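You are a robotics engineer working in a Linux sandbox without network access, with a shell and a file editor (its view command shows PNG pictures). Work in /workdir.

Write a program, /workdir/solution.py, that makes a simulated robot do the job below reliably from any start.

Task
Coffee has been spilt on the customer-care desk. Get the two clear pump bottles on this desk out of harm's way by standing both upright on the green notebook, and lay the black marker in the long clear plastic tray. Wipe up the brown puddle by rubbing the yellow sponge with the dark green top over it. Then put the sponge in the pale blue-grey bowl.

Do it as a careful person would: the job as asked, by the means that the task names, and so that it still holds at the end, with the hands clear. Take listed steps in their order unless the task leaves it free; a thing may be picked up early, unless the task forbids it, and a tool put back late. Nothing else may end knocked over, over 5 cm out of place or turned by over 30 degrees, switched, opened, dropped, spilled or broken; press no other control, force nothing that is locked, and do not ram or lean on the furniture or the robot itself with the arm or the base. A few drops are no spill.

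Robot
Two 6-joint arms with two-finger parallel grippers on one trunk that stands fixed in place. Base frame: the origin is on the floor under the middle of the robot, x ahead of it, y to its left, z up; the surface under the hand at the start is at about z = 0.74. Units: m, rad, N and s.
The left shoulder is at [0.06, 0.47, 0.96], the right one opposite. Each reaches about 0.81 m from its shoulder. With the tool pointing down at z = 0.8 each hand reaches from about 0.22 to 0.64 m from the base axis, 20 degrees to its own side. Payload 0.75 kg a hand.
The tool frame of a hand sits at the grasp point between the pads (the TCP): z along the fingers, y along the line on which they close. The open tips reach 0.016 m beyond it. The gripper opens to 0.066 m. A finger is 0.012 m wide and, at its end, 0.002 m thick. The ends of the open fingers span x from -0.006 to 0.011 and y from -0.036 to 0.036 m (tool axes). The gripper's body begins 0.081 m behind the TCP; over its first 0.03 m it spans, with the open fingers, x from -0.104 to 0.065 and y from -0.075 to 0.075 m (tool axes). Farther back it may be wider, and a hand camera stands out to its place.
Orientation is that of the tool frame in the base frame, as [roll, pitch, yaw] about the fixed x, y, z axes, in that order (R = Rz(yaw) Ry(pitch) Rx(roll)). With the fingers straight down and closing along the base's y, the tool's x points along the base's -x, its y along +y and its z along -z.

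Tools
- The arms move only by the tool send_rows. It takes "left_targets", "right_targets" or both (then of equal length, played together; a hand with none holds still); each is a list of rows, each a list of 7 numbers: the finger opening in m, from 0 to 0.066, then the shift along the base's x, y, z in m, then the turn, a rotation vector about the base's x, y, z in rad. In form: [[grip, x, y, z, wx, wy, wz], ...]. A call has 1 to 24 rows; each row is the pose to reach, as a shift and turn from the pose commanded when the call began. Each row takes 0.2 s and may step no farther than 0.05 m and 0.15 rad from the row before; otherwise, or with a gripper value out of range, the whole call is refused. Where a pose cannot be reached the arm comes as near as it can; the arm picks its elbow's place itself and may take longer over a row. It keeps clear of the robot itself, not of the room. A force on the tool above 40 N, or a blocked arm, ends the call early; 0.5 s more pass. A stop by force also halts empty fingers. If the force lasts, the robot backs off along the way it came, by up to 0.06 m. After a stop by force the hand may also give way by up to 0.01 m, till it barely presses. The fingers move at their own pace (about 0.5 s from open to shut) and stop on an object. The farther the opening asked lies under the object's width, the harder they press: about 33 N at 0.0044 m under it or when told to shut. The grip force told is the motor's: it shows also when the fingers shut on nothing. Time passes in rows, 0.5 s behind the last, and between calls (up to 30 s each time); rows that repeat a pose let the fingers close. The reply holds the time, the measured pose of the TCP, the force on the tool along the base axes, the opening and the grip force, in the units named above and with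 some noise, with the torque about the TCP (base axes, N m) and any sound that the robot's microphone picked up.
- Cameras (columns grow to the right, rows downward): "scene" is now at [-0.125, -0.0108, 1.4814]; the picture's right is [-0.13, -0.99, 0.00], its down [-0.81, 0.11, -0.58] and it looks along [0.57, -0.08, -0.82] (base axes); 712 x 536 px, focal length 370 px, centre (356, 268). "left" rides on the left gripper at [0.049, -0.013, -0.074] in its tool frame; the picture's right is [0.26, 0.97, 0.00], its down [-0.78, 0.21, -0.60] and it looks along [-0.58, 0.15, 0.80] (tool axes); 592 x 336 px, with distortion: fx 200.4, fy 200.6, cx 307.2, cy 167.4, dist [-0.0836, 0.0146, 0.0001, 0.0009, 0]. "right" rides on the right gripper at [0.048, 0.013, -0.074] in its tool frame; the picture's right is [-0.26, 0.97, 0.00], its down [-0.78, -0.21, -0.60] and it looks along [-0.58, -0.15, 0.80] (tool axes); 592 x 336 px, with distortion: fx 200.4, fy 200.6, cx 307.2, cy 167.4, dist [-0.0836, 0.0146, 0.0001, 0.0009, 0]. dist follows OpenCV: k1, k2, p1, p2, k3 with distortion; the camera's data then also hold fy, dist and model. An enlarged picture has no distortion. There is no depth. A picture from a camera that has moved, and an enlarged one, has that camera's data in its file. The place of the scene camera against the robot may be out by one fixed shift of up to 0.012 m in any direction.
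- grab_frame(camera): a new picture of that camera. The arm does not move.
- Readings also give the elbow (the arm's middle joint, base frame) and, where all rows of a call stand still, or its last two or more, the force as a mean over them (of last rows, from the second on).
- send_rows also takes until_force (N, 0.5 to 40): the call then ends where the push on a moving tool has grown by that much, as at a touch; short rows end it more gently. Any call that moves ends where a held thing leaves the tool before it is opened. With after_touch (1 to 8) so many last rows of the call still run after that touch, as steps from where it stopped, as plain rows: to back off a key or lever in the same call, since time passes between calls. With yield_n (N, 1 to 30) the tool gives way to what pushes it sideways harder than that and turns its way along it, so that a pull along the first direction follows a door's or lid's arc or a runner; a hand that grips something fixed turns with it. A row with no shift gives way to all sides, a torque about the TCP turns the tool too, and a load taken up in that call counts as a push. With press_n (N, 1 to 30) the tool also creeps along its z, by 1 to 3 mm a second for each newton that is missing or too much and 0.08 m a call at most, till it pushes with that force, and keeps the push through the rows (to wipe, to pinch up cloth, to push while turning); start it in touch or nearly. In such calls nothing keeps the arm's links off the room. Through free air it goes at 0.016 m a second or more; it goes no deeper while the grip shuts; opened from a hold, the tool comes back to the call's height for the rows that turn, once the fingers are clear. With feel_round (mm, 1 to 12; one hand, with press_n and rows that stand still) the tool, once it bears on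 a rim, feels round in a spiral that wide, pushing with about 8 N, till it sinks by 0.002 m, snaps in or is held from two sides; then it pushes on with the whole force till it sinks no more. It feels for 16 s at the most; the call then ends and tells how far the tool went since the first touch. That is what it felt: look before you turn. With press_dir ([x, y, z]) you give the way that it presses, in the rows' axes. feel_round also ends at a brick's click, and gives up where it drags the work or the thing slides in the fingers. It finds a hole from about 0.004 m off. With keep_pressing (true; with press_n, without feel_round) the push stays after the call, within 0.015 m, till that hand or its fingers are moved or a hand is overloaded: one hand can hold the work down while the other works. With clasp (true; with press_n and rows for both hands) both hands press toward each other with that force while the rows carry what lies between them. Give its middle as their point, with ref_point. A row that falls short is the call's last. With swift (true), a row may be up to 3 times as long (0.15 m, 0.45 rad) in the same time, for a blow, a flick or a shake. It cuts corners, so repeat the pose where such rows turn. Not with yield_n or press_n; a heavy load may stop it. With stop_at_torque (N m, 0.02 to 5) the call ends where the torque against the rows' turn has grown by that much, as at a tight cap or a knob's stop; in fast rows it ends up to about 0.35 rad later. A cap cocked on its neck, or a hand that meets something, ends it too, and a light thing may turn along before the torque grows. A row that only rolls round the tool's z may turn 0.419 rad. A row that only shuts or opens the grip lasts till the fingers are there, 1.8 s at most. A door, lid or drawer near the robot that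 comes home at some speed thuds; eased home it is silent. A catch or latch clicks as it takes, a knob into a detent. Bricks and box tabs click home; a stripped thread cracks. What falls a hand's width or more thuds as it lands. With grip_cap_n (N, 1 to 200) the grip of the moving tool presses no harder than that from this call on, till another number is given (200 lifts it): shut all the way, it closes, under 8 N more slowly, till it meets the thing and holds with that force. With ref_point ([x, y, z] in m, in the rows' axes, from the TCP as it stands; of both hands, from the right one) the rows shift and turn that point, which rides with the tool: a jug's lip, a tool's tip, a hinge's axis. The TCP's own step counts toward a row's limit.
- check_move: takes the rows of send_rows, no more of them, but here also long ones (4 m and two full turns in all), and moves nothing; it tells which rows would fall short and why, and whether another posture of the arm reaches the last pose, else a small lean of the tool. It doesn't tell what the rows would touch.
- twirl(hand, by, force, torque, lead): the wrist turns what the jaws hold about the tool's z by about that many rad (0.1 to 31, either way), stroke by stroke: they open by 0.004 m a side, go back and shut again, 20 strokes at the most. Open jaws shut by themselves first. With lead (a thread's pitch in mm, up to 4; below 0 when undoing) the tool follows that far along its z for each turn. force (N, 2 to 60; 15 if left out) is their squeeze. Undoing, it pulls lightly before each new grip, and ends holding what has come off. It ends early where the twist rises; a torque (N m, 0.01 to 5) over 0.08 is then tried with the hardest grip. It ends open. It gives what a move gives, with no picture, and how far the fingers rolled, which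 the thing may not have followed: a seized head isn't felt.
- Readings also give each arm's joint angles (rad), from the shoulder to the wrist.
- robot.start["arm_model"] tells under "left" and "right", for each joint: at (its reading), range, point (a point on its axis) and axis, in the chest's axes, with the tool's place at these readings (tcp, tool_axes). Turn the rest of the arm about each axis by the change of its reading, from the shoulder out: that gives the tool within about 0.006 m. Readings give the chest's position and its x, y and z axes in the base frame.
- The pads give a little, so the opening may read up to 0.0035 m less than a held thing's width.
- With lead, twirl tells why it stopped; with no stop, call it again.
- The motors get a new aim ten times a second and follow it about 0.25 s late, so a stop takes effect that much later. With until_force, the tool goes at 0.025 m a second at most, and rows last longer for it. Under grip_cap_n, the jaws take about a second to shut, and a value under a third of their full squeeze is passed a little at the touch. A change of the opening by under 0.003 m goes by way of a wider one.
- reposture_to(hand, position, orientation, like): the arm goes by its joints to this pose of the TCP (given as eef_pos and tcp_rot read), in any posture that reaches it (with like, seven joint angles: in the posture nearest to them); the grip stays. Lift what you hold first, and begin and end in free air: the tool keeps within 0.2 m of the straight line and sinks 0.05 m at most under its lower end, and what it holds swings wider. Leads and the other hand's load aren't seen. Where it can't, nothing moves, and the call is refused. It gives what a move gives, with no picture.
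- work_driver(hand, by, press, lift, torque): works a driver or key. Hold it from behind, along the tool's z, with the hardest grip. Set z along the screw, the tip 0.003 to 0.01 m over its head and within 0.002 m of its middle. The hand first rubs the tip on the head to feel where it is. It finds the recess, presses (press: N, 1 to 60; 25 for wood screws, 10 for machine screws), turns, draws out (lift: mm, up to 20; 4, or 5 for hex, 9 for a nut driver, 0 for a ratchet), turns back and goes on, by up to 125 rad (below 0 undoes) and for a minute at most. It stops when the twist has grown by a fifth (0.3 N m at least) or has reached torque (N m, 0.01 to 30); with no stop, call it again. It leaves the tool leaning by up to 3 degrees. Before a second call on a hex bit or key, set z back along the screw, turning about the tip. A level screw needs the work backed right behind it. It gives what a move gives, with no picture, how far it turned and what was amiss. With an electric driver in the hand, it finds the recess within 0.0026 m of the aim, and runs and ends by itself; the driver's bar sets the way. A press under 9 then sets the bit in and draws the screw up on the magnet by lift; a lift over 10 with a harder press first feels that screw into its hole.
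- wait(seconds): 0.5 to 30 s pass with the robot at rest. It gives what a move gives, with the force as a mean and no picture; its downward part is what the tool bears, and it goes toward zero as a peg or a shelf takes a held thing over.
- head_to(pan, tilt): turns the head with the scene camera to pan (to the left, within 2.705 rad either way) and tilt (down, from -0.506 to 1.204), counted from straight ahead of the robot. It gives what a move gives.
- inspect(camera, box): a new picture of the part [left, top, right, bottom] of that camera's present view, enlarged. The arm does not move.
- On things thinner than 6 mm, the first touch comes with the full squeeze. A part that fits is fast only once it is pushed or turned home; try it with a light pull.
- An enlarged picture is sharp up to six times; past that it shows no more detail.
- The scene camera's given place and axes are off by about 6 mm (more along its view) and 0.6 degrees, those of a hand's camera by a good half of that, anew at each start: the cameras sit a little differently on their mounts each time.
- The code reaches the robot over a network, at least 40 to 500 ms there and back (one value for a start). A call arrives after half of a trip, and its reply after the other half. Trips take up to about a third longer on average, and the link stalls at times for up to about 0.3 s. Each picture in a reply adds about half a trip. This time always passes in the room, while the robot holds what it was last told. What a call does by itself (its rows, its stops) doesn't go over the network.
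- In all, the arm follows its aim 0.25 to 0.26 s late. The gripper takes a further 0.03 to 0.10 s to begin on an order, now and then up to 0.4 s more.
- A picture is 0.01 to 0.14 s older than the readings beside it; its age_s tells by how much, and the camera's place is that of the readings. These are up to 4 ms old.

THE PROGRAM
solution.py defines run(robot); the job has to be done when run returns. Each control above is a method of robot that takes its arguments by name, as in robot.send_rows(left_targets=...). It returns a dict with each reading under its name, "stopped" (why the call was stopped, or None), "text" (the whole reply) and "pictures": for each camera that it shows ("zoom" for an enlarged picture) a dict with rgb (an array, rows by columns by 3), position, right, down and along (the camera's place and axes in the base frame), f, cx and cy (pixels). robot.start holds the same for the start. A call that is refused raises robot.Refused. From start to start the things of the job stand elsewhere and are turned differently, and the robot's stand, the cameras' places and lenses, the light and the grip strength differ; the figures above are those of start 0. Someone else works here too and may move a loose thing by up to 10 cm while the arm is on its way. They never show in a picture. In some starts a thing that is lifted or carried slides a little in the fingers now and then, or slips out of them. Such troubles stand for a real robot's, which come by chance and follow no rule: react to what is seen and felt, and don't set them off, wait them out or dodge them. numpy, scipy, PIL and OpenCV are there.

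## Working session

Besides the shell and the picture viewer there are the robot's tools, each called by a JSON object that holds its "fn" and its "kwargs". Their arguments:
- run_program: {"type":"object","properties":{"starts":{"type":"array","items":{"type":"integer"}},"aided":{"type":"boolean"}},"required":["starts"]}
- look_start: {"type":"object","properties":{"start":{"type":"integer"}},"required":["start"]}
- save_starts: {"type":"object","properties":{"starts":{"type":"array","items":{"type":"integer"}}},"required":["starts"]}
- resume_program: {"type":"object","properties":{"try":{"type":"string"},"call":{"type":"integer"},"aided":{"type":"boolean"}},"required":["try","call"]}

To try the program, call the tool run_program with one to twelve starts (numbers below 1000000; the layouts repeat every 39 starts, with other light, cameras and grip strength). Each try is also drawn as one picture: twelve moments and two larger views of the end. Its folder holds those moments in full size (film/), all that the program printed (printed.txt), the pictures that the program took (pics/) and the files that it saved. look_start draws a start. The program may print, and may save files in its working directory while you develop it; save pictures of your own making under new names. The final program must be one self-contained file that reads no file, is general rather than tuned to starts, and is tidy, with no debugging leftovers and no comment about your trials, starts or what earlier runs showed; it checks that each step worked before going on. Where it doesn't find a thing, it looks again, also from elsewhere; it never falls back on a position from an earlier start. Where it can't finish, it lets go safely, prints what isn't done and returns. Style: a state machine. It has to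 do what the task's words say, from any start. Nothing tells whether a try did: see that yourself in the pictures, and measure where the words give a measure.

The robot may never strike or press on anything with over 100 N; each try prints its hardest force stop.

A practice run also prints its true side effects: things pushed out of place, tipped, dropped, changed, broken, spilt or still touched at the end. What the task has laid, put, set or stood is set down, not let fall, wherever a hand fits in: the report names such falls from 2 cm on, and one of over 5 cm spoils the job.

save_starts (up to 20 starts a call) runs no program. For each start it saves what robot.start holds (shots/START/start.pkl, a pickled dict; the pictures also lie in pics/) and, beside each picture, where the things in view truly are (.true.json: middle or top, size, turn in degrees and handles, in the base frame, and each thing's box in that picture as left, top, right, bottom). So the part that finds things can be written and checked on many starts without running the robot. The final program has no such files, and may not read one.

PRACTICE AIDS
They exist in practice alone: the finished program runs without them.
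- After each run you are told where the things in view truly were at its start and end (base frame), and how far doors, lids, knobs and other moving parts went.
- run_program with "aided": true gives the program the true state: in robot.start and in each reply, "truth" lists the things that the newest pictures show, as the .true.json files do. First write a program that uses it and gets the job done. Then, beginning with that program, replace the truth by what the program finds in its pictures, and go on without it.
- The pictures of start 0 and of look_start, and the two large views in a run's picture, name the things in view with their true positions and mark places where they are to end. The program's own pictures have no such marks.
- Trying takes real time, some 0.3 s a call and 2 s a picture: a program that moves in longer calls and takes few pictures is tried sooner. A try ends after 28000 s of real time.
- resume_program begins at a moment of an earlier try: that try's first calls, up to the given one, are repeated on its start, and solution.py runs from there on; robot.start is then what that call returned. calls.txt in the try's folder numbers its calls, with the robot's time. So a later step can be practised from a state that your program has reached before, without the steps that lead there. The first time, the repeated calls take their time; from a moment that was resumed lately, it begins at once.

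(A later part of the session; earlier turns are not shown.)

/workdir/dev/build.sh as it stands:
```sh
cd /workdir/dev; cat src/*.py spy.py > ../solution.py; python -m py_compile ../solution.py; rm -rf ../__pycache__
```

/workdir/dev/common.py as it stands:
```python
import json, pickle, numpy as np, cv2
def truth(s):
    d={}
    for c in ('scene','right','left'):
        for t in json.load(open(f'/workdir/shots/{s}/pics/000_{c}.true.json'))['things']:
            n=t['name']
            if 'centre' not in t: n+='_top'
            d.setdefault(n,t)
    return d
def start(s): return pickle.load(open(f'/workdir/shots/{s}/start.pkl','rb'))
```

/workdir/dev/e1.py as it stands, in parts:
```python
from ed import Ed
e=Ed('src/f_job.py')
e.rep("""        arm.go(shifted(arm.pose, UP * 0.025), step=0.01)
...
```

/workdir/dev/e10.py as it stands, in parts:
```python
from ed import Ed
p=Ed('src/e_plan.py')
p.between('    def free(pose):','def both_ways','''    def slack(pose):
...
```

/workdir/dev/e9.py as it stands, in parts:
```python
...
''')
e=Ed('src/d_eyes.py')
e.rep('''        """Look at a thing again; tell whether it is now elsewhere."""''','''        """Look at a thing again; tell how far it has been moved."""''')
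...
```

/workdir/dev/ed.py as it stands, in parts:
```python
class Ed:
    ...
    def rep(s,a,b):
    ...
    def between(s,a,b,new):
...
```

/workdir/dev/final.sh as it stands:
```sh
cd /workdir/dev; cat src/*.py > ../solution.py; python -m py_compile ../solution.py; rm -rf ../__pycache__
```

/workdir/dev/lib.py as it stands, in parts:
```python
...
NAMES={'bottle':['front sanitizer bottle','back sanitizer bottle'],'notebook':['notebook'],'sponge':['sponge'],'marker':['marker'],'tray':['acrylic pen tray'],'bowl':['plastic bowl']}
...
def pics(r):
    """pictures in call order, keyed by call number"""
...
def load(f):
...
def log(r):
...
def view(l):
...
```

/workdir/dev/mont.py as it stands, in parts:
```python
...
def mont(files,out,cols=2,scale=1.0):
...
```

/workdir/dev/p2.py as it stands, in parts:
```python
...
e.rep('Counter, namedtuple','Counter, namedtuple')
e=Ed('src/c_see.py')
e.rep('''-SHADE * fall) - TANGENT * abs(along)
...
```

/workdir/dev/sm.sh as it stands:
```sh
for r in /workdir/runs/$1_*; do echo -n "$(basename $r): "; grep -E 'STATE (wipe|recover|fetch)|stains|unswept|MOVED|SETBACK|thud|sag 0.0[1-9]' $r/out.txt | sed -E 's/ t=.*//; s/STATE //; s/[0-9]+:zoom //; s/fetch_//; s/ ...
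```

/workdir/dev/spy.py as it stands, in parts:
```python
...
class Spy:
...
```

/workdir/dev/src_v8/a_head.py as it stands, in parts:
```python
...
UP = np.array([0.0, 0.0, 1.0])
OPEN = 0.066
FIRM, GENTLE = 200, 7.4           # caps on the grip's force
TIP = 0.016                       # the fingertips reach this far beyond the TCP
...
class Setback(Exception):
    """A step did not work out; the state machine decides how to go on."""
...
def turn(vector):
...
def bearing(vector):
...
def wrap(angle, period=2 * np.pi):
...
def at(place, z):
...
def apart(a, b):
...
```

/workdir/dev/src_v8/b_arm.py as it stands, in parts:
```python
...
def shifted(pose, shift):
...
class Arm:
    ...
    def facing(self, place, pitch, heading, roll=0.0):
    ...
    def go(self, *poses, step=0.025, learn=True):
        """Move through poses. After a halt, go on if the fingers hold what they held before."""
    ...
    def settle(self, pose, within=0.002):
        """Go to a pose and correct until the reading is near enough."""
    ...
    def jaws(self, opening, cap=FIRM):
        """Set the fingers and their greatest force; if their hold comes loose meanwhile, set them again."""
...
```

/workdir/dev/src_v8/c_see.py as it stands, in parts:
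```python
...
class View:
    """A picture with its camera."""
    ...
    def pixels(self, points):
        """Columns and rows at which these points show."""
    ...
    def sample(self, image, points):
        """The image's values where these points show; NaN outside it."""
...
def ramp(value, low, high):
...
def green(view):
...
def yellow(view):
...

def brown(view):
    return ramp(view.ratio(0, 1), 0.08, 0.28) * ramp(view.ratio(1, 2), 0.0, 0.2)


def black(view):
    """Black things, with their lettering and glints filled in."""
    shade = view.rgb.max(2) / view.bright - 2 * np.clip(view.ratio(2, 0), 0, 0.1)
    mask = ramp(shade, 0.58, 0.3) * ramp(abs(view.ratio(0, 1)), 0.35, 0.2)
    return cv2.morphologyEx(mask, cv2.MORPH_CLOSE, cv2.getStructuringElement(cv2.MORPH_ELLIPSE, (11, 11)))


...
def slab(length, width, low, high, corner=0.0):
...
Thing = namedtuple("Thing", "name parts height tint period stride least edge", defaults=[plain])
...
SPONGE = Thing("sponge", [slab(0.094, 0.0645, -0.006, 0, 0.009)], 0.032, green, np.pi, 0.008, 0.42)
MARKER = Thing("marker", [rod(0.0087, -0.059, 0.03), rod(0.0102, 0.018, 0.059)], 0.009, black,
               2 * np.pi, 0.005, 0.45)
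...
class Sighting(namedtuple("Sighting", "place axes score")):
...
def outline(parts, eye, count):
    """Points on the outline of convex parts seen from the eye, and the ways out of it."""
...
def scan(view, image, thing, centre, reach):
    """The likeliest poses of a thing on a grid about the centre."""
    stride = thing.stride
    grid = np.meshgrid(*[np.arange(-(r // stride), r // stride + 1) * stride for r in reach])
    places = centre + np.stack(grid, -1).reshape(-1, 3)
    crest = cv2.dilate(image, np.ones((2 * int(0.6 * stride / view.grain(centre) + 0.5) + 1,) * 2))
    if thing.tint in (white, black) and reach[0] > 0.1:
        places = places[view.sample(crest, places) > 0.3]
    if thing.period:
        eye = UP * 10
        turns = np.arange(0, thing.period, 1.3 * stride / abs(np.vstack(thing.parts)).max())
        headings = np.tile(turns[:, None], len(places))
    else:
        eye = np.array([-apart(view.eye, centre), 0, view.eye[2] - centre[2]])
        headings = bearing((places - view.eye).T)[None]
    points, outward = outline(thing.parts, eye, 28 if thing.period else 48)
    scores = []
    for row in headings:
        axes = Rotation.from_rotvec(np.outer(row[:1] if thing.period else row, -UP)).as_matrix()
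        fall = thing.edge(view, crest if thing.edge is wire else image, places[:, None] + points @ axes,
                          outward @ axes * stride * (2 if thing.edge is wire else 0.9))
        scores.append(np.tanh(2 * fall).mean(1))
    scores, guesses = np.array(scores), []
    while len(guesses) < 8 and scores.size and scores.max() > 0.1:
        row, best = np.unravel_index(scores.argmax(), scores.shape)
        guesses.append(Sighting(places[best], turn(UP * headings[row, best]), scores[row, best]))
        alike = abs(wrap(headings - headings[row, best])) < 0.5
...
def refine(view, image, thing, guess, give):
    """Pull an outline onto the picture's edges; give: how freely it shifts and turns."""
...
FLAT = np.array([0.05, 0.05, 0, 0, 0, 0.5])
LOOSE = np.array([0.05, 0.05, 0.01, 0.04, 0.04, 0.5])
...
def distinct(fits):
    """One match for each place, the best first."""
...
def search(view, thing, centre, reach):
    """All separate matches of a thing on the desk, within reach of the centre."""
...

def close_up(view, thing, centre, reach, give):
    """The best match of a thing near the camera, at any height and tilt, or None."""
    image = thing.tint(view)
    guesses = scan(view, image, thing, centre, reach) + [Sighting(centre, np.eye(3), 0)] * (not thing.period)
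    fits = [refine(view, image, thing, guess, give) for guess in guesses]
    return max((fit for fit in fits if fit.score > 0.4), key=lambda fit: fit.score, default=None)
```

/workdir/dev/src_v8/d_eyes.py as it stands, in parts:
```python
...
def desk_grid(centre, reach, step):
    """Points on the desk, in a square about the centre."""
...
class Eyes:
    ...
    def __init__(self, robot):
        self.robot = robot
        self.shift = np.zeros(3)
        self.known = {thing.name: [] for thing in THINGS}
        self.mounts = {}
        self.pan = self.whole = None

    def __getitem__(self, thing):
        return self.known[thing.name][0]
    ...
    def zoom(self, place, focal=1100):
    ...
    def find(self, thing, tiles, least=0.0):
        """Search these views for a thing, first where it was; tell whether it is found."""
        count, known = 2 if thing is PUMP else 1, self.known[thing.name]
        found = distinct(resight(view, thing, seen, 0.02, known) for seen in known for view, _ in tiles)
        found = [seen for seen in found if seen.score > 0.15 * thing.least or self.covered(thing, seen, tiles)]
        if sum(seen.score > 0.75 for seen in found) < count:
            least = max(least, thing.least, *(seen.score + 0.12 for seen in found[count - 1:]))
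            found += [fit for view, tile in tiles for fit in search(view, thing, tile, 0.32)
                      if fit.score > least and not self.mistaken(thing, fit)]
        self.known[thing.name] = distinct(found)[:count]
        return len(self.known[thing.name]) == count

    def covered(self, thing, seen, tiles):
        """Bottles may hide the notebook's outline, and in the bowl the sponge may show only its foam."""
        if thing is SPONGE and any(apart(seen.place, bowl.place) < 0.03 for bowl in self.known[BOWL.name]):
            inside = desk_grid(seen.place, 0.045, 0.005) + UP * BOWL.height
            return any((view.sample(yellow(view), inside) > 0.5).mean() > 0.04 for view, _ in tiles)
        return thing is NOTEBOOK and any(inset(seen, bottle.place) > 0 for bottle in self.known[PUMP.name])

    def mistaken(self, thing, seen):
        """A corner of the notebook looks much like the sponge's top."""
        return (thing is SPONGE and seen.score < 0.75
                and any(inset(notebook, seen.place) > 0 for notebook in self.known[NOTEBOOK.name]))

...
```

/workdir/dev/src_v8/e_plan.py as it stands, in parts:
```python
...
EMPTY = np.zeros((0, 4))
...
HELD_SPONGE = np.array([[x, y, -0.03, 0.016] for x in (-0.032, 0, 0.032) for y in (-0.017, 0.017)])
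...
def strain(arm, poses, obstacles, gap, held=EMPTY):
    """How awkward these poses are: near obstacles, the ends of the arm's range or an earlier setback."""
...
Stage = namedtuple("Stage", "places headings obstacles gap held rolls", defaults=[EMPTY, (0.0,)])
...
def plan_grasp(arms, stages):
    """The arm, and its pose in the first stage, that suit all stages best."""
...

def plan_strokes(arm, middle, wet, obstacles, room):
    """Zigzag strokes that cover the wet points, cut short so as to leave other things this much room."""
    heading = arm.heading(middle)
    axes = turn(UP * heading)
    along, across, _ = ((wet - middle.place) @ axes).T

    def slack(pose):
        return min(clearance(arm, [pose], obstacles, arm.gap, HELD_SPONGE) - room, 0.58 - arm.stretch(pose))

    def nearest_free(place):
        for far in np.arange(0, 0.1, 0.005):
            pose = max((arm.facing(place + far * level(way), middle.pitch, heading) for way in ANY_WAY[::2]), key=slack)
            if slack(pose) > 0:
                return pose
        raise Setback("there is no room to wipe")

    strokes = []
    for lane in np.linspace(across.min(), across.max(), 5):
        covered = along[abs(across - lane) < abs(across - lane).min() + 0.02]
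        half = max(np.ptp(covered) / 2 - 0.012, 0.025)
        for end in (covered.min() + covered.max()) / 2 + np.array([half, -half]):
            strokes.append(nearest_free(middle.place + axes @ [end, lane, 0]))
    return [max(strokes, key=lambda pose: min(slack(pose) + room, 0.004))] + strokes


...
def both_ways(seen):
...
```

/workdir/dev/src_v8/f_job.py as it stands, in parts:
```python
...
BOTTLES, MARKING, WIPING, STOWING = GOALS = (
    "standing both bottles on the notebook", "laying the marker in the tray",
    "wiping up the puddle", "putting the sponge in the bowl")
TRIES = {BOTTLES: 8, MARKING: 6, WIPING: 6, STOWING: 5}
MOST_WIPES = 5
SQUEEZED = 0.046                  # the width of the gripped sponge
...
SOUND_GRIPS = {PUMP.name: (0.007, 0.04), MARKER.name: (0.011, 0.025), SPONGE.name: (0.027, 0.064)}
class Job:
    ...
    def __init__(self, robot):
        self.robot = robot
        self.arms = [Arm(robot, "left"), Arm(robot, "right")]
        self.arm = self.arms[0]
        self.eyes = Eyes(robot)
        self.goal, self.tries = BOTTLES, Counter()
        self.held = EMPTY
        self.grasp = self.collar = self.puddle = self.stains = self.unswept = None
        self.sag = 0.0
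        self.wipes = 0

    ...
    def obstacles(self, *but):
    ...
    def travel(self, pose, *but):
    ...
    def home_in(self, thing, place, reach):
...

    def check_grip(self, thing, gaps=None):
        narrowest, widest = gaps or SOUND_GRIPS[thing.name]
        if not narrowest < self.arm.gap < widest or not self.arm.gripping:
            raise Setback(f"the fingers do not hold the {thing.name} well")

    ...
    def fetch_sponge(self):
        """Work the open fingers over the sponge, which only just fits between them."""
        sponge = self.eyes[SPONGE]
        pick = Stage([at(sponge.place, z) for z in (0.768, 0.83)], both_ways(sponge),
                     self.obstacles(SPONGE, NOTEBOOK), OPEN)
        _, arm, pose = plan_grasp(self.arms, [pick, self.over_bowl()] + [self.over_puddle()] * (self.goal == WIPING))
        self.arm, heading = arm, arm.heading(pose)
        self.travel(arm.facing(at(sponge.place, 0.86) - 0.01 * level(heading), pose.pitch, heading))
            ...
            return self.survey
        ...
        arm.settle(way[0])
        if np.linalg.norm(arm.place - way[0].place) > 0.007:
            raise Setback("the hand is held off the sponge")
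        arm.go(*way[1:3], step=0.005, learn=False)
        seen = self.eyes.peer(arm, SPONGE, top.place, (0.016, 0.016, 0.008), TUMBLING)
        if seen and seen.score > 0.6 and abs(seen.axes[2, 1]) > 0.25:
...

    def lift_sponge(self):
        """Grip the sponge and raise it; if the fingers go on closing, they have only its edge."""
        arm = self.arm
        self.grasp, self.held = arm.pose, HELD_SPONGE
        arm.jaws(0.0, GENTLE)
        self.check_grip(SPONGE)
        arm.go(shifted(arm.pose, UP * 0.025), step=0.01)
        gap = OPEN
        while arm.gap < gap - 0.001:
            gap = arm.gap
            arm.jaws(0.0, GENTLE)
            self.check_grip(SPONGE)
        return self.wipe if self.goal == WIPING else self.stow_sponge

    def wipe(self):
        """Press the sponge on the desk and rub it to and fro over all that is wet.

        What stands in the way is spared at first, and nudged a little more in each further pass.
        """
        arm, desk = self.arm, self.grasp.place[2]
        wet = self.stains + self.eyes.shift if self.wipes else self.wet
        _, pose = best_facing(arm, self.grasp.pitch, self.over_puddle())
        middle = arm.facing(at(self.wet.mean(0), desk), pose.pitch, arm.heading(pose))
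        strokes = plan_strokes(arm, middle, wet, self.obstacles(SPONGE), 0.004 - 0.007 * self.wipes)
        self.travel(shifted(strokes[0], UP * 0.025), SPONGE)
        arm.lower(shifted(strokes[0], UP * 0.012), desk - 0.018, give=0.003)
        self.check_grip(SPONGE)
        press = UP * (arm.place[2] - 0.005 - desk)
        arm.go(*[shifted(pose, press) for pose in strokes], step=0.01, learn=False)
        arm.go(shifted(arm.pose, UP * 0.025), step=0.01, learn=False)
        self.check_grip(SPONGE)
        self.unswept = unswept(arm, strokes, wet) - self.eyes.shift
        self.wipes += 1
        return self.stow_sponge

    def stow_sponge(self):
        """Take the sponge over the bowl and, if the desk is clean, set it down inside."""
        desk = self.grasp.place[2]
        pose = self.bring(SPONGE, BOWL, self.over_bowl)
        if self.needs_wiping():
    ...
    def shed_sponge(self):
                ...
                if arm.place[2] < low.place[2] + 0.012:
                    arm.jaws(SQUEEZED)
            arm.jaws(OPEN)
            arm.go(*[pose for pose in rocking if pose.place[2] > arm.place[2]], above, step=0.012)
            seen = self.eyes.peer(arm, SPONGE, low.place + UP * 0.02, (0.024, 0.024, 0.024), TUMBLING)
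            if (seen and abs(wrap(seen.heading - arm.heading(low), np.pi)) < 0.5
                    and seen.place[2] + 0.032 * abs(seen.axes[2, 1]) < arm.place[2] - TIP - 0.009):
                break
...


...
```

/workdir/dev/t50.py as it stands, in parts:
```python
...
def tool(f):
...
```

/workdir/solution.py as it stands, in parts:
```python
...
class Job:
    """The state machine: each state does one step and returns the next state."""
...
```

View /workdir/dev/a.png

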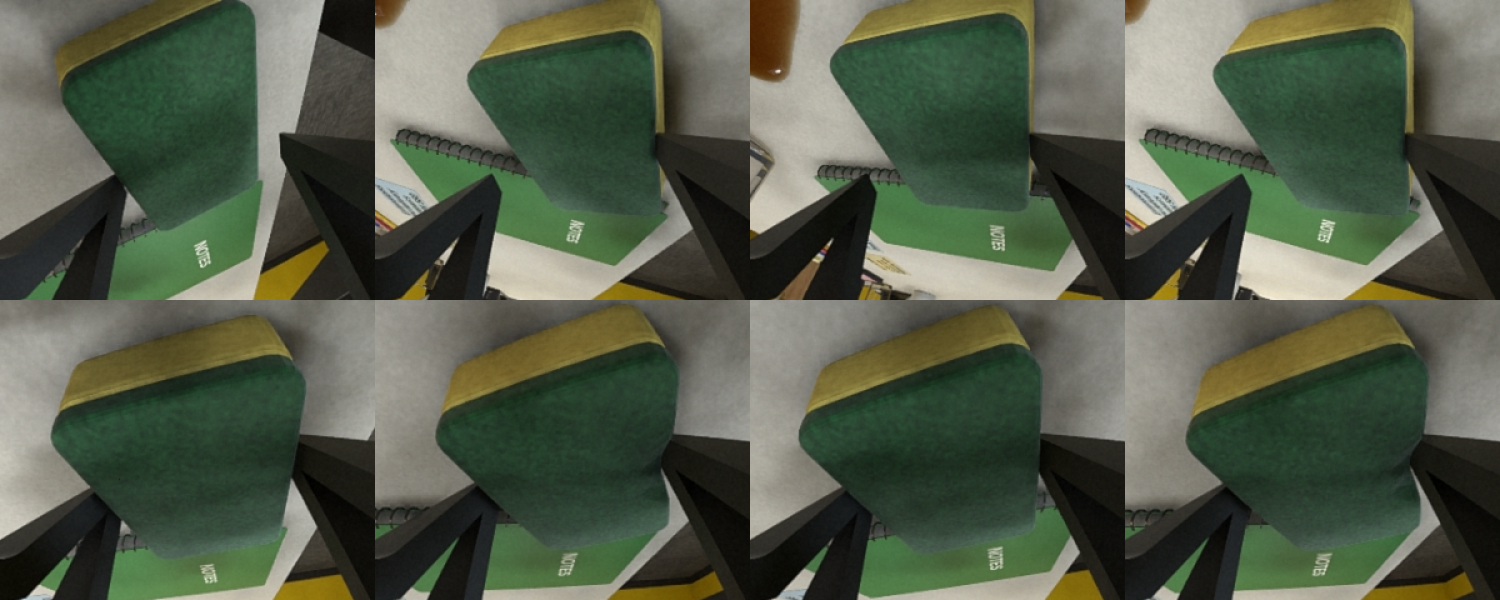

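```bash
cd /workdir/dev; python - <<'EOF'
from ed import Ed
e=Ed('src/c_see.py')
e.rep('''def brown(view):''','''def spongy(view):
    return np.maximum(green(view), yellow(view))


def brown(view):''')
e.rep('''MARKER = Thing(''','''TIPPED_SPONGE = Thing("sponge", [slab(0.094, 0.032, -0.032, 0.032)], 0.033, spongy, np.pi, 0.01, 0.4)
MARKER = Thing(''')
e.rep('''    if thing.period:
        eye = UP * 10
        turns = np.arange(0, thing.period, 1.3 * stride / abs(np.vstack(thing.parts)).max())
        headings = np.tile(turns[:, None], len(places))
    else:
        eye = np.array([-apart(view.eye, centre), 0, view.eye[2] - centre[2]])
        headings = bearing((places - view.eye).T)[None]
    points, outward = outline(thing.parts, eye, 28 if thing.period else 48)
    scores = []
    for row in headings:
''','''    corners = np.vstack(thing.parts)
    eye = view.eye - centre if np.ptp(corners[:, 2]) > 0.03 else UP * 10
    if thing.period:
        turns = np.arange(0, thing.period, 1.3 * stride / abs(corners).max())
        headings = np.tile(turns[:, None], len(places))
    else:
        turns, headings = [bearing(centre - view.eye)], bearing((places - view.eye).T)[None]
        eye = view.eye - centre
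    scores = []
    for heading, row in zip(turns, headings):
        points, outward = outline(thing.parts, eye @ turn(UP * heading), 28 if thing.period else 48)
''')
e.rep('''    corners = np.vstack(thing.parts)
    eye = view.eye - centre if np.ptp(corners[:, 2]) > 0.03 else UP * 10
''','''    corners = np.vstack(thing.parts)
    eye = UP * 10 if thing.period and np.ptp(corners[:, 2]) < 0.03 else view.eye - centre
''')
e.rep('''[None]
        eye = view.eye - centre
''','''[None]
''')
e.rep('''def close_up(''','''def foam_side(view, fit):
    """A match of the tipped sponge with its y toward the foam, scored down unless foam shows on top."""
    strips = np.array([[[x, y, 0.031] for x in np.linspace(-0.035, 0.035, 8)] for y in (-0.013, 0, 0.013)])
    right, middle, left = np.nan_to_num(view.sample(yellow(view), fit.place + strips @ fit.axes.T)).mean(1)
    return Sighting(fit.place, turn(UP * np.pi * (right > left)) @ fit.axes, fit.score * middle)


def close_up(''')

e=Ed('src/d_eyes.py')
e.rep('''        self.pan = self.whole = None
''','''        self.pan = self.whole = None
        self.sponge_tipped = False
''')
e.rep('''        self.known[thing.name] = distinct(found)[:count]
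        return len(self.known[thing.name]) == count
''','''        self.known[thing.name] = distinct(found)[:count]
        if thing is SPONGE:
            self.find_tipped_sponge(tiles)
        return len(self.known[thing.name]) == count

    def find_tipped_sponge(self, tiles):
        """Unless the sponge clearly lies flat, look whether it stands on its long edge."""
        self.sponge_tipped = False
        if all(seen.score < 0.9 for seen in self.known[SPONGE.name]):
            fits = distinct(foam_side(view, fit) for view, tile in tiles
                            for fit in search(view, TIPPED_SPONGE, tile, 0.32))
            if fits and fits[0].score > TIPPED_SPONGE.least:
                self.known[SPONGE.name], self.sponge_tipped = fits[:1], True
''')

e=Ed('src/e_plan.py')
e.rep('''    for lane in np.linspace(across.min(), across.max(), 5):
''','''    for lane in across.min() + np.ptp(across) / 2 + np.linspace(-0.5, 0.5, 5) * max(np.ptp(across), 0.05):
''')
e.rep('''def plan_strokes(''','''def plan_tipping(arm, grip, fall, obstacles):
    """Where near this grip the hand best stands the sponge, so that it has room to fall this way."""
    lying = HELD_SPONGE - [0, 0, 0.014, 0]
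    options = []
    for place in desk_grid(grip.place, 0.096, 0.012).reshape(-1, 3):
        stand = at(place, grip.place[2])
        poses = [arm.facing(spot, grip.pitch, arm.heading(grip))
                 for spot in (stand, stand + 0.055 * fall, (stand + grip.place) / 2)]
        cost = strain(arm, poses[:2], obstacles, OPEN, lying) + strain(arm, poses[2:], obstacles, OPEN)
        options.append((cost + 20 * apart(stand, grip.place), poses[:2]))
    return min(options, key=lambda option: option[0])[1]


def plan_strokes(''')

e=Ed('src/f_job.py')
e.rep('WIPING: 6, STOWING: 5','WIPING: 8, STOWING: 6')
e.rep('''        sponge = self.eyes[SPONGE]
        pick = Stage([at(sponge.place, z) for z in (0.768, 0.83)]''','''        if self.eyes.sponge_tipped:
            return self.right_sponge
        sponge = self.eyes[SPONGE]
        pick = Stage([at(sponge.place, z) for z in (0.768, 0.83)]''')
e.rep('''        if np.linalg.norm(arm.place - way[0].place) > 0.007:
            raise Setback("the hand is held off the sponge")
        arm.go(*way[1:3], step=0.005, learn=False)
''','''        self.check_place(way[0])
        arm.go(*way[1:3], step=0.005, learn=False)
        self.check_place(way[2])
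''')
e.rep('''    def check_grip(''','''    def check_place(self, pose):
        if np.linalg.norm(self.arm.place - pose.place) > 0.008:
            raise Setback("the hand is held off its place")

    def check_grip(''')
e.between('''    def lift_sponge(self):''','''    def wipe(self):''','''    def lift_sponge(self):
        """Grip the sponge and raise it; if the fingers close too far, they hold it askew.

        A strong gripper closes farther too, so each further try is judged more mildly.
        """
        arm = self.arm
        self.grasp, self.held = arm.pose, HELD_SPONGE
        narrowest, widest = SOUND_GRIPS[SPONGE.name]
        gaps = max(SQUEEZED - 0.006 - 0.002 * self.tries[self.goal], narrowest), widest
        arm.jaws(0.0, GENTLE)
        self.check_grip(SPONGE, gaps)
        arm.go(shifted(arm.pose, UP * 0.025), step=0.01)
        gap = OPEN
        while arm.gap < gap - 0.001:
            gap = arm.gap
            arm.jaws(0.0, GENTLE)
            self.check_grip(SPONGE, gaps)
        return self.wipe if self.goal == WIPING else self.stow_sponge

    def right_sponge(self):
        """Shift a sponge that stands on its edge to where there is room, and tip it back on its foam."""
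        sponge = self.eyes[SPONGE]
        pick = Stage([at(sponge.place, z) for z in (0.8, 0.88)], both_ways(sponge), self.obstacles(SPONGE), OPEN)
        _, arm, pose = plan_grasp(self.arms, [pick])
        self.arm, heading = arm, arm.heading(pose)
        self.travel(shifted(pose, UP * 0.08))
        seen = self.home_in(TIPPED_SPONGE, sponge.place, (0.04, 0.04, 0))
        grip = arm.facing(at(seen.place, 0.8), pose.pitch, heading + wrap(seen.heading - heading, np.pi))
        stand, beyond = plan_tipping(arm, grip, sponge.axes[:, 1], pick.obstacles)
        arm.settle(shifted(grip, UP * 0.04), 0.004)
        arm.go(grip, step=0.01)
        arm.jaws(0.0, GENTLE)
        self.check_grip(SPONGE, (0.015, 0.035))
        arm.go(shifted(grip, UP * 0.005), shifted(stand, UP * 0.005), stand, step=0.008)
        arm.jaws(OPEN)
        arm.go(shifted(stand, UP * 0.006), shifted(beyond, UP * 0.006), step=0.005)
        return self.survey

''')
e.rep('''        self.held = EMPTY
        for attempt in range(8):''','''        self.held, loose = EMPTY, False
        for attempt in range(8):''')
e.rep('''                    arm.jaws(SQUEEZED)
''','''                    arm.jaws(SQUEEZED)
                    loose = not arm.gripping
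''')
e.rep('''            if (seen and abs(wrap(seen.heading - arm.heading(low), np.pi)) < 0.5
                    and seen.place[2] + 0.032 * abs(seen.axes[2, 1]) < arm.place[2] - TIP - 0.009):''','''            if loose or (seen and abs(wrap(seen.heading - arm.heading(low), np.pi)) < 0.5
                         and seen.place[2] + 0.032 * abs(seen.axes[2, 1]) < arm.place[2] - TIP - 0.009):''')
EOF
grep -h -A0 'jaws 0.046' ../runs/03[5-9]_*/out.txt ../runs/04*_*/out.txt | awk '{print $5,$6}' | sort | uniq -c | tr '\n' ';'
cat > t52.py <<'EOF'
from lib import *
from multiprocessing import Pool
def one(f):
    v=View(load(f))
    if abs(v.focal[0]-780)>15: return None
    c=v.eye+v.axes[:,2]*(0.83-v.eye[2])/v.axes[2,2]
    t=time.process_time(); F=distinct(foam_side(v,x) for x in search(v,TIPPED_SPONGE,c,0.32)); t=time.process_time()-t
    S=search(v,SPONGE,c,0.32)
    return (F[0].score if F else 0,f[14:],F[0].place if F else 0,F[0].axes[:2,1] if F else 0,S[0].score if S else 0,t)
F=[f for r in sys.argv[1:] for f in sorted(glob.glob(f'/workdir/runs/{r}*/pics/*zoom.png'))]
with Pool(4) as p: R=[r for r in p.map(one,F) if r]
print(len(R))
for r in sorted(R,key=lambda r:-r[0])[:52:2]: print('%.2f'%r[0],*r[1:4],'flat %.2f'%r[4],'%.1fs'%r[5])
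EOF
OMP_NUM_THREADS=1 python t52.py 046 047 050_start1033
```

```text
     23  ;      1 0.0437 6.4;      1 0.0445 5.6;      1 0.0445 6.1;      1 0.045 5.6;      1 0.0462 5.0;      1 0.0462 6.2;      1 0.0464 4.5;      1 0.0464 4.6;      1 0.0465 5.0;      1 0.0469 4.7;      1 0.0469 5.6;      1 0.0471 4.7;      1 0.0472 4.6;      1 0.0472 5.0;      1 0.0473 4.8;      1 0.0473 5.8;      1 0.0474 4.9;      1 0.0474 5.0;      2 0.0475 5.4;      1 0.0476 5.3;      1 0.0479 5.3;      1 0.0503 4.6;      1 0.0507 3.6;294
0.48 050_start1033/pics/252_zoom.png [ 0.257 -0.126  0.773] [ 0.36  -0.933] flat 0.24 0.3s
0.48 050_start1033/pics/237_zoom.png [ 0.255 -0.126  0.773] [ 0.367 -0.93 ] flat 0.30 0.3s
0.47 050_start1033/pics/183_zoom.png [ 0.257 -0.126  0.773] [ 0.362 -0.932] flat 0.24 0.5s
0.47 050_start1033/pics/260_zoom.png [ 0.254 -0.126  0.773] [ 0.368 -0.93 ] flat 0.30 0.5s
0.46 050_start1033/pics/192_zoom.png [ 0.255 -0.126  0.773] [ 0.365 -0.931] flat 0.25 0.4s
0.45 050_start1033/pics/238_zoom.png [ 0.254 -0.126  0.773] [ 0.365 -0.931] flat 0.25 0.3s
0.44 047_start1033/pics/347_zoom.png [ 0.317 -0.122  0.773] [-0.907 -0.421] flat 0.31 0.4s
0.43 047_start1033/pics/413_zoom.png [ 0.317 -0.122  0.773] [-0.908 -0.418] flat 0.31 0.4s
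0.40 047_start1033/pics/361_zoom.png [ 0.319 -0.122  0.773] [-0.907 -0.421] flat 0.30 0.4s
0.39 047_start1033/pics/414_zoom.png [ 0.317 -0.122  0.773] [-0.908 -0.42 ] flat 0.31 0.4s
0.38 047_start1033/pics/348_zoom.png [ 0.317 -0.122  0.773] [-0.909 -0.418] flat 0.31 0.4s
0.38 047_start1033/pics/392_zoom.png [ 0.317 -0.122  0.773] [-0.908 -0.419] flat 0.31 0.5s
0.24 047_start1034/pics/012_zoom.png [ 0.409 -0.132  0.773] [-0.011 -1.   ] flat 0.96 0.4s
0.23 047_start1034/pics/158_zoom.png [ 0.408 -0.132  0.773] [-0.014 -1.   ] flat 0.96 0.5s
0.18 046_start1015/pics/059_zoom.png [ 0.417 -0.025  0.773] [-0.075 -0.997] flat 0.96 0.5s
0.18 046_start1015/pics/011_zoom.png [ 0.417 -0.025  0.773] [-0.067 -0.998] flat 0.96 0.5s
0.18 046_start1015/pics/116_zoom.png [ 0.417 -0.024  0.773] [-0.063 -0.998] flat 0.96 0.4s
0.18 046_start1015/pics/154_zoom.png [ 0.417 -0.024  0.773] [-0.063 -0.998] flat 0.96 0.5s
0.18 046_start1019/pics/132_zoom.png [ 0.342 -0.074  0.773] [-0.107 -0.994] flat 0.96 0.4s
0.18 046_start1019/pics/012_zoom.png [ 0.342 -0.074  0.773] [-0.11  -0.994] flat 0.96 0.4s
0.18 046_start1019/pics/073_zoom.png [ 0.342 -0.074  0.773] [-0.108 -0.994] flat 0.96 0.4s
0.18 046_start1019/pics/072_zoom.png [ 0.342 -0.074  0.773] [-0.107 -0.994] flat 0.96 0.3s
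0.18 046_start1015/pics/117_zoom.png [ 0.416 -0.024  0.773] [-0.067 -0.998] flat 0.96 0.4s
0.18 046_start1023/pics/059_zoom.png [ 0.364 -0.083  0.773] [ 0.22  -0.976] flat 0.96 0.4s
0.18 046_start1019/pics/131_zoom.png [ 0.342 -0.074  0.773] [-0.108 -0.994] flat 0.96 0.4s
0.18 046_start1023/pics/162_zoom.png [ 0.364 -0.084  0.773] [ 0.239 -0.971] flat 0.96 0.4s
```

```bash
cd /workdir/dev; cat > t53.py <<'EOF'
from lib import *
ims=[]
for f in ['050_start1033/pics/237_zoom.png','047_start1033/pics/347_zoom.png','047_start1034/pics/012_zoom.png']:
    f='/workdir/runs/'+f; v=View(load(f)); c=v.eye+v.axes[:,2]*(0.83-v.eye[2])/v.axes[2,2]
    F=search(v,TIPPED_SPONGE,c,0.32); x=max(F,key=lambda x:foam_side(v,x).score); im=cv2.imread(f)
    print(x.score,foam_side(v,x).score,refine(v,spongy(v),TIPPED_SPONGE,x,FLAT).score)
    g=np.uint8(np.dstack([0*green(v),green(v),yellow(v)])*255); u=v.pixels(x.place).astype(int)
    p,o=outline(TIPPED_SPONGE.parts,(v.eye-x.place)@x.axes,60)
    for a in (im,g):
        a=cv2.resize(a[u[1]-60:u[1]+60,u[0]-60:u[0]+60],None,fx=3,fy=3)
        for q in (v.pixels(x.place+p@x.axes.T).T-u+60.5)*3: cv2.circle(a,tuple(int(t) for t in q),1,(255,0,255),-1)
        ims.append(a)
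mont(ims[0::2]+ims[1::2],'a.png',3,.8)
EOF
python t53.py
```

```text
0.4773498328286139 0.475498017016643 0.542205737881609
0.5752884581443294 0.43763234698708614 0.5866211913815758
0.2747781935998846 0.23922411867579713 0.4086388224200424
```

View /workdir/dev/a.png

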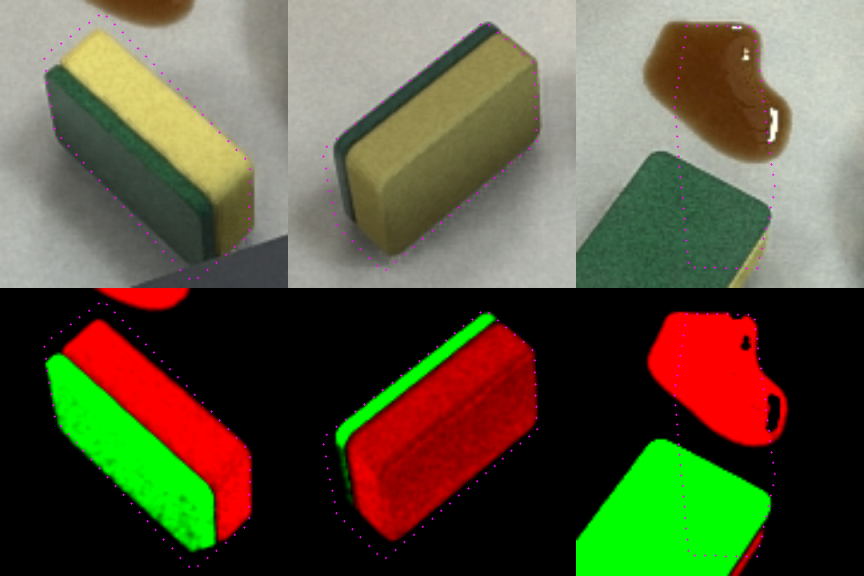

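```bash
cd /workdir/dev; python - <<'EOF'
from ed import Ed
e=Ed('src/c_see.py')
e.rep('''def spongy(view):
    return np.maximum(green(view), yellow(view))


''','')
e.rep('''def black(view):''','''def foam(view):
    """The sponge's foam, also when coffee has dulled it."""
    return ramp(yellow(view), 0.0, 0.5) * ramp(brown(view), 1.0, 0.6)


def spongy(view):
    return cv2.morphologyEx(np.maximum(green(view), foam(view)), cv2.MORPH_CLOSE, np.ones((5, 5)))


def black(view):''')
e.rep('''Thing("sponge", [slab(0.094, 0.032, -0.032, 0.032)], 0.033, spongy, np.pi, 0.01, 0.4)''','''Thing("sponge", [slab(0.094, 0.064, -0.015, 0.015, 0.009)[:, [0, 2, 1]]], 0.033, spongy,
                      np.pi, 0.01, 0.45)''')
e.rep('view.sample(yellow(view), fit.place + strips','view.sample(foam(view), fit.place + strips')
EOF
sed -i 's/\[:52:2\]/[:32:2]/' t52.py; OMP_NUM_THREADS=1 python t52.py 046 047 050_start1033; python - <<'EOF'
from t50 import *
for r,ns in (('047_start1033',[206]),('050_start1033',[60,72,120])):
    P=pics(r)
    for n in ns:
        side,p,R=tool(P[n]); s=close_up(View(load(P[n])),TIPPED_SPONGE,at(p,.773)+[.01,.015,0],(.04,.04,0),LOOSE); print(r,n,p,s and (s.score,s.place,np.degrees(s.heading)))
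EOF
```

```text
294
0.90 047_start1033/pics/338_zoom.png [ 0.323 -0.126  0.773] [-0.904 -0.428] flat 0.29 0.5s
0.90 047_start1033/pics/361_zoom.png [ 0.322 -0.125  0.773] [-0.903 -0.429] flat 0.30 0.6s
0.89 050_start1033/pics/229_zoom.png [ 0.255 -0.126  0.773] [ 0.412 -0.911] flat 0.24 0.4s
0.89 050_start1033/pics/237_zoom.png [ 0.253 -0.126  0.773] [ 0.415 -0.91 ] flat 0.30 0.4s
0.89 047_start1033/pics/392_zoom.png [ 0.32  -0.125  0.773] [-0.904 -0.427] flat 0.31 0.7s
0.89 047_start1033/pics/370_zoom.png [ 0.32  -0.125  0.773] [-0.903 -0.43 ] flat 0.31 0.4s
0.89 047_start1033/pics/383_zoom.png [ 0.322 -0.125  0.773] [-0.903 -0.43 ] flat 0.29 0.4s
0.89 047_start1033/pics/391_zoom.png [ 0.32  -0.125  0.773] [-0.903 -0.429] flat 0.32 0.6s
0.88 047_start1033/pics/348_zoom.png [ 0.32  -0.125  0.773] [-0.904 -0.428] flat 0.31 0.6s
0.88 050_start1033/pics/260_zoom.png [ 0.253 -0.126  0.773] [ 0.409 -0.912] flat 0.30 0.4s
0.87 050_start1033/pics/215_zoom.png [ 0.253 -0.126  0.773] [ 0.412 -0.911] flat 0.25 0.4s
0.87 050_start1033/pics/238_zoom.png [ 0.253 -0.126  0.773] [ 0.41  -0.912] flat 0.25 0.3s
0.16 047_start1033/pics/384_zoom.png [ 0.323 -0.128  0.773] [-0.917 -0.399] flat 0.30 0.5s
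0.16 047_start1033/pics/362_zoom.png [ 0.323 -0.128  0.773] [-0.917 -0.399] flat 0.29 0.6s
0.10 050_start1033/pics/210_zoom.png [0.772 0.357 0.773] [-0.258 -0.966] flat 0.27 0.4s
0.09 047_start1033/pics/387_zoom.png [0.772 0.357 0.773] [-0.273 -0.962] flat 0.29 0.5s
047_start1033 206 [ 0.325 -0.116  0.814] (np.float64(0.8268646043070653), array([ 0.332, -0.099,  0.769]), np.float64(119.10789202934001))
050_start1033 60 [ 0.257 -0.106  0.798] (np.float64(0.8308800457113622), array([ 0.26 , -0.104,  0.765]), np.float64(29.939891223824954))
050_start1033 72 [ 0.257 -0.107  0.797] (np.float64(0.8351057734833418), array([ 0.26 , -0.104,  0.765]), np.float64(29.892975974465205))
050_start1033 120 [ 0.257 -0.106  0.798] (np.float64(0.823485576173099), array([ 0.26 , -0.104,  0.764]), np.float64(29.93036831107025))
```

```bash
cd /workdir/dev; cat > probe_t.py <<'EOF'


def run(robot):
    global SPY
    SPY=Spy(robot); job=Job(SPY)
    g=desk_grid([0.34,-0.10],0.03,0.002).reshape(-1,3); job.puddle=g[apart(g.T,[0.34,-0.10])<0.03]
    try: job.run()
    finally: pickle.dump(LOG,open('log.pkl','wb'))
EOF
cat src/*.py spy.py probe_t.py > ../solution.py; python -m pyflakes ../solution.py 2>/dev/null | head
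```

```text
(no output)
```

{"fn": "resume_program", "kwargs": {"try": "047_start1033", "call": 206, "aided": true}}

```text
start 1033: the program ran to its end; ended at 618 s after 72 calls; force stops 0; side effects: none; picture: runs/053_start1033/film.png
truly, at the start (base frame, m): front sanitizer bottle middle [0.467, -0.032, 0.835], turned -144.0 degrees; notebook middle [0.288, 0.099, 0.746], turned 21.0 degrees; back sanitizer bottle middle [0.624, -0.134, 0.831], turned -23.0 degrees; marker middle [0.43, -0.333, 0.749], turned -180.0 degrees; acrylic pen tray top [0.353, -0.43, 0.743], turned -180.0 degrees; sponge middle [0.251, -0.094, 0.756]; plastic bowl middle [0.293, -0.274, 0.768], turned 32.0 degrees; mug middle [0.54, 0.63, 0.787], turned 20.0 degrees; coaching phone speaker key middle [0.591, 0.731, 0.78], slid to 0.0 (shut 0.0, open 0.002); coaching phone mute key middle [0.608, 0.731, 0.801], slid to 0.0 (shut 0.0, open 0.002); coaching phone hold key middle [0.626, 0.731, 0.823], slid to 0.0 (shut 0.0, open 0.002); coaching phone hash key middle [0.591, 0.765, 0.78], slid to 0.0 (shut 0.0, open 0.002); coaching phone nine key middle [0.603, 0.765, 0.795], slid to 0.0 (shut 0.0, open 0.002); coaching phone six key middle [0.615, 0.765, 0.809], slid to 0.0 (shut 0.0, open 0.002); coaching phone three key middle [0.626, 0.765, 0.823], slid to 0.0 (shut 0.0, open 0.002); coaching phone zero key middle [0.591, 0.786, 0.78], slid to 0.0 (shut 0.0, open 0.002)
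truly, at the end (base frame, m): front sanitizer bottle middle [0.255, 0.173, 0.848], turned -137.0 degrees; notebook middle [0.288, 0.099, 0.746], turned 21.0 degrees; back sanitizer bottle middle [0.326, 0.087, 0.844], turned 15.0 degrees; marker middle [0.365, -0.433, 0.753], turned 85.0 degrees; acrylic pen tray top [0.353, -0.433, 0.743], turned 177.0 degrees; sponge middle [0.292, -0.272, 0.76]; plastic bowl middle [0.293, -0.272, 0.768], turned 34.0 degrees; acrylic pen tray middle [0.353, -0.433, 0.764], turned 177.0 degrees; marker cap middle [0.318, -0.428, 0.754], turned 85.0 degrees; front sanitizer bottle pump middle [0.255, 0.177, 0.963], slid to -0.0 (shut 0.0, open 0.013); mug middle [0.54, 0.63, 0.787], turned 20.0 degrees; control key middle [0.541, -0.434, 0.754], slid to 0.0 (shut 0.0, open 0.003); function key middle [0.561, -0.448, 0.754], slid to 0.0 (shut 0.0, open 0.003); shift key middle [0.56, -0.424, 0.755], slid to 0.0 (shut 0.0, open 0.003); alt key middle [0.58, -0.461, 0.754], slid to 0.0 (shut 0.0, open 0.003); caps key middle [0.566, -0.406, 0.756], slid to 0.0 (shut 0.0, open 0.003)
truly, parts that move: coaching phone speaker key slides from 0 (shut) to 2 (open) mm: 0 at the start, 0 to 0 on the way, 0 at the end; coaching phone mute key slides from 0 (shut) to 2 (open) mm: 0 at the start, 0 to 0 on the way, 0 at the end; coaching phone hold key slides from 0 (shut) to 2 (open) mm: 0 at the start, 0 to 0 on the way, 0 at the end; coaching phone hash key slides from 0 (shut) to 2 (open) mm: 0 at the start, 0 to 0 on the way, 0 at the end; coaching phone nine key slides from 0 (shut) to 2 (open) mm: 0 at the start, 0 to 0 on the way, 0 at the end; coaching phone six key slides from 0 (shut) to 2 (open) mm: 0 at the start, 0 to 0 on the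 way, 0 at the end; coaching phone three key slides from 0 (shut) to 2 (open) mm: 0 at the start, 0 to 0 on the way, 0 at the end; coaching phone zero key slides from 0 (shut) to 2 (open) mm: 0 at the start, 0 to 0 on the way, 0 at the end
The job is done.
```

```bash
cd /workdir/dev; sh build.sh; awk '/STATE right_sponge/{f=1} /STATE fetch_sponge/{if(f)exit} f' ../runs/053_start1033/out.txt | cut -c1-130
```

```text
(no output)
```

{"fn": "resume_program", "kwargs": {"try": "050_start1033", "call": 60, "aided": true}}

```text
start 1033: the program ran to its end; ended at 592 s after 205 calls; force stops 0; side effects: none; picture: runs/054_start1033/film.png
truly, at the start (base frame, m): front sanitizer bottle middle [0.467, -0.032, 0.835], turned -144.0 degrees; notebook middle [0.288, 0.099, 0.746], turned 21.0 degrees; back sanitizer bottle middle [0.624, -0.134, 0.831], turned -23.0 degrees; marker middle [0.43, -0.333, 0.749], turned -180.0 degrees; acrylic pen tray top [0.353, -0.43, 0.743], turned -180.0 degrees; sponge middle [0.251, -0.094, 0.756]; plastic bowl middle [0.293, -0.274, 0.768], turned 32.0 degrees; mug middle [0.54, 0.63, 0.787], turned 20.0 degrees; coaching phone speaker key middle [0.591, 0.731, 0.78], slid to 0.0 (shut 0.0, open 0.002); coaching phone mute key middle [0.608, 0.731, 0.801], slid to 0.0 (shut 0.0, open 0.002); coaching phone hold key middle [0.626, 0.731, 0.823], slid to 0.0 (shut 0.0, open 0.002); coaching phone hash key middle [0.591, 0.765, 0.78], slid to 0.0 (shut 0.0, open 0.002); coaching phone nine key middle [0.603, 0.765, 0.795], slid to 0.0 (shut 0.0, open 0.002); coaching phone six key middle [0.615, 0.765, 0.809], slid to 0.0 (shut 0.0, open 0.002); coaching phone three key middle [0.626, 0.765, 0.823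], slid to 0.0 (shut 0.0, open 0.002); coaching phone zero key middle [0.591, 0.786, 0.78], slid to 0.0 (shut 0.0, open 0.002)
truly, at the end (base frame, m): front sanitizer bottle middle [0.271, 0.175, 0.848], turned -118.0 degrees; notebook middle [0.288, 0.099, 0.746], turned 21.0 degrees; back sanitizer bottle middle [0.321, 0.073, 0.844], turned 12.0 degrees; marker middle [0.37, -0.431, 0.753], turned 86.0 degrees; acrylic pen tray top [0.353, -0.431, 0.743], turned 179.0 degrees; sponge middle [0.293, -0.269, 0.76]; plastic bowl middle [0.294, -0.269, 0.768], turned 35.0 degrees; acrylic pen tray middle [0.353, -0.431, 0.764], turned 179.0 degrees; marker cap middle [0.322, -0.427, 0.754], turned 86.0 degrees; front sanitizer bottle pump middle [0.27, 0.179, 0.963], slid to -0.0 (shut 0.0, open 0.013); mug middle [0.54, 0.63, 0.787], turned 20.0 degrees; control key middle [0.541, -0.434, 0.754], slid to 0.0 (shut 0.0, open 0.003); function key middle [0.561, -0.448, 0.754], slid to 0.0 (shut 0.0, open 0.003); shift key middle [0.56, -0.424, 0.755], slid to 0.0 (shut 0.0, open 0.003); alt key middle [0.58, -0.461, 0.754], slid to 0.0 (shut 0.0, open 0.003); caps key middle [0.566, -0.406, 0.756], slid to 0.0 (shut 0.0, open 0.003)
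truly, parts that move: coaching phone speaker key slides from 0 (shut) to 2 (open) mm: 0 at the start, 0 to 0 on the way, 0 at the end; coaching phone mute key slides from 0 (shut) to 2 (open) mm: 0 at the start, 0 to 0 on the way, 0 at the end; coaching phone hold key slides from 0 (shut) to 2 (open) mm: 0 at the start, 0 to 0 on the way, 0 at the end; coaching phone hash key slides from 0 (shut) to 2 (open) mm: 0 at the start, 0 to 0 on the way, 0 at the end; coaching phone nine key slides from 0 (shut) to 2 (open) mm: 0 at the start, 0 to 0 on the way, 0 at the end; coaching phone six key slides from 0 (shut) to 2 (open) mm: 0 at the start, 0 to 0 on the way, 0 at the end; coaching phone three key slides from 0 (shut) to 2 (open) mm: 0 at the start, 0 to 0 on the way, 0 at the end; coaching phone zero key slides from 0 (shut) to 2 (open) mm: 0 at the start, 0 to 0 on the way, 0 at the end
The job is done.
```

```bash
cd /workdir/dev; sh final.sh; awk '/STATE right_sponge/{f=1} /STATE fetch_sponge/{if(f)exit} f' ../runs/054_start1033/out.txt | cut -c1-130; sh sm.sh 053; sh sm.sh 054
```

```text
053_start1033: sponge;sponge;wipe;unswept 0 700;stains 0;stains 0;
054_start1033: bottle;33 MOVED front bottle [0.467, -0.032, 0.835] [0.469, -0.019, 0.837] 9;bottle;marker;sponge;sponge;wipe;unswept 0 1037;stains 0;197 MOVED plastic bowl [0.295, -0.273, 0.768] [0.299, -0.28, 0.768] 0;198 MOVED plastic bowl [0.299, -0.28, 0.768] [0.294, -0.269, 0.768] 0;stains 0;
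```

```bash
cd /workdir/dev; cat > t54.py <<'EOF'
from t50 import *
R=[]
for d in sorted(sum((glob.glob(f'/workdir/runs/{a}_*') for a in sys.argv[1:]),[])):
    r=os.path.basename(d)
    try: L=log(r)
    except Exception as e: continue
    for a,b in zip(L,L[1:]+[{}]):
        pass
    prev=None; first=None
    for l in L+[dict(state='survey')]:
        if l.get('state')=='carry_bottle' and l.get('kind')=='close':
            prev=l; first=first or l
        elif l.get('state')=='fetch_bottle' and l.get('kind')=='close': pre=l
        elif l.get('state')=='survey' and prev:
            side,p,Rm=tool(first['file'])
            n=min(NAMES['bottle'],key=lambda n:apart(first['T'][n]['centre'],p) if n in first['T'] else 9)
            c,pc=np.array(pre['T'][n]['centre']),np.array(pre['T'][n+' pump']['centre'])
            ang=np.degrees(wrap(np.radians(pre['T'][n].get('turn',pre['T'][n].get('yaw',np.nan)))+(np.radians(-137) if n[0]=='f' else 0)-bearing(-Rm[:,2])))
            if np.isnan(ang): ang=np.degrees(wrap(bearing(pc-c)-bearing(-Rm[:,2])))
            R.append((abs(ang),np.degrees(np.arcsin(-Rm[2,2])),first['T'][n].get('tilt'),prev['T'][n].get('tilt'),int(r[9:])%39,n[0]))
            prev=first=None
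for x in sorted(R):
    if x[0]<100 or (x[3] or 0)>4: print('%.0f/p%.0f:%s>%s(L%d%s)'%x,end='  ')
print(); print(Counter(x[3] for x in R if x[0]>=100),Counter(round(x[1],-1) for x in R))
EOF
python t54.py '02[5-9]' '03[0-9]' 040 054
```

```text
2/p42:0>1(L36b)  2/p66:0>0(L36b)  3/p31:1>1(L23f)  3/p31:1>0(L23f)  4/p30:0>0(L32f)  4/p43:1>1(L32f)  7/p30:1>0(L16f)  7/p30:1>0(L16f)  10/p31:1>1(L11f)  14/p31:1>0(L24b)  14/p31:1>0(L24b)  14/p31:0>2(L24b)  15/p31:1>1(L15b)  16/p30:1>1(L28f)  18/p31:1>1(L10f)  20/p21:1>0(L2b)  21/p21:1>0(L3f)  26/p30:1>0(L8b)  37/p31:3>3(L4b)  37/p31:2>0(L4b)  37/p42:0>1(L4b)  39/p31:2>2(L37f)  41/p31:1>1(L35b)  41/p31:2>1(L35b)  42/p30:3>3(L38b)  42/p31:12>12(L38b)  45/p30:3>3(L37f)  49/p31:1>1(L33b)  49/p31:1>0(L33b)  52/p31:6>6(L9b)  53/p31:6>6(L9b)  68/p29:0>9(L5f)  75/p20:0>0(L8f)  76/p30:1>1(L38f)  77/p31:1>1(L38f)  79/p30:1>0(L28f)  79/p30:0>0(L28f)  79/p30:1>3(L28f)  83/p31:1>1(L30b)  83/p31:1>1(L30b)  87/p31:1>0(L31b)  87/p31:1>1(L31b)  87/p30:2>2(L31b)  89/p31:1>0(L5b)  90/p30:0>1(L22f)  90/p30:2>2(L22f)  91/p21:1>6(L32b)  92/p20:1>0(L32b)  92/p31:1>0(L13b)  92/p30:2>6(L13b)  93/p30:2>2(L11f)  93/p30:0>0(L11f)  94/p30:0>0(L14f)  96/p30:1>1(L34f)  96/p30:1>1(L34f)  96/p30:1>0(L34f)  96/p31:1>1(L35f)  97/p31:1>1(L35f)  97/p31:1>1(L23b)  97/p30:0>0(L23b)  98/p31:1>1(L25f)  98/p30:0>1(L25f)  98/p30:0>1(L25f)  98/p31:0>1(L27f)  99/p31:1>1(L27f)  99/p31:1>2(L7f)  99/p30:0>1(L7f)  100/p31:0>2(L6b)  
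Counter({1: 39, 0: 25, 2: 12, 3: 1}) Counter({np.float64(30.0): 119, np.float64(40.0): 13, np.float64(20.0): 9, np.float64(70.0): 3, np.float64(50.0): 1})
```

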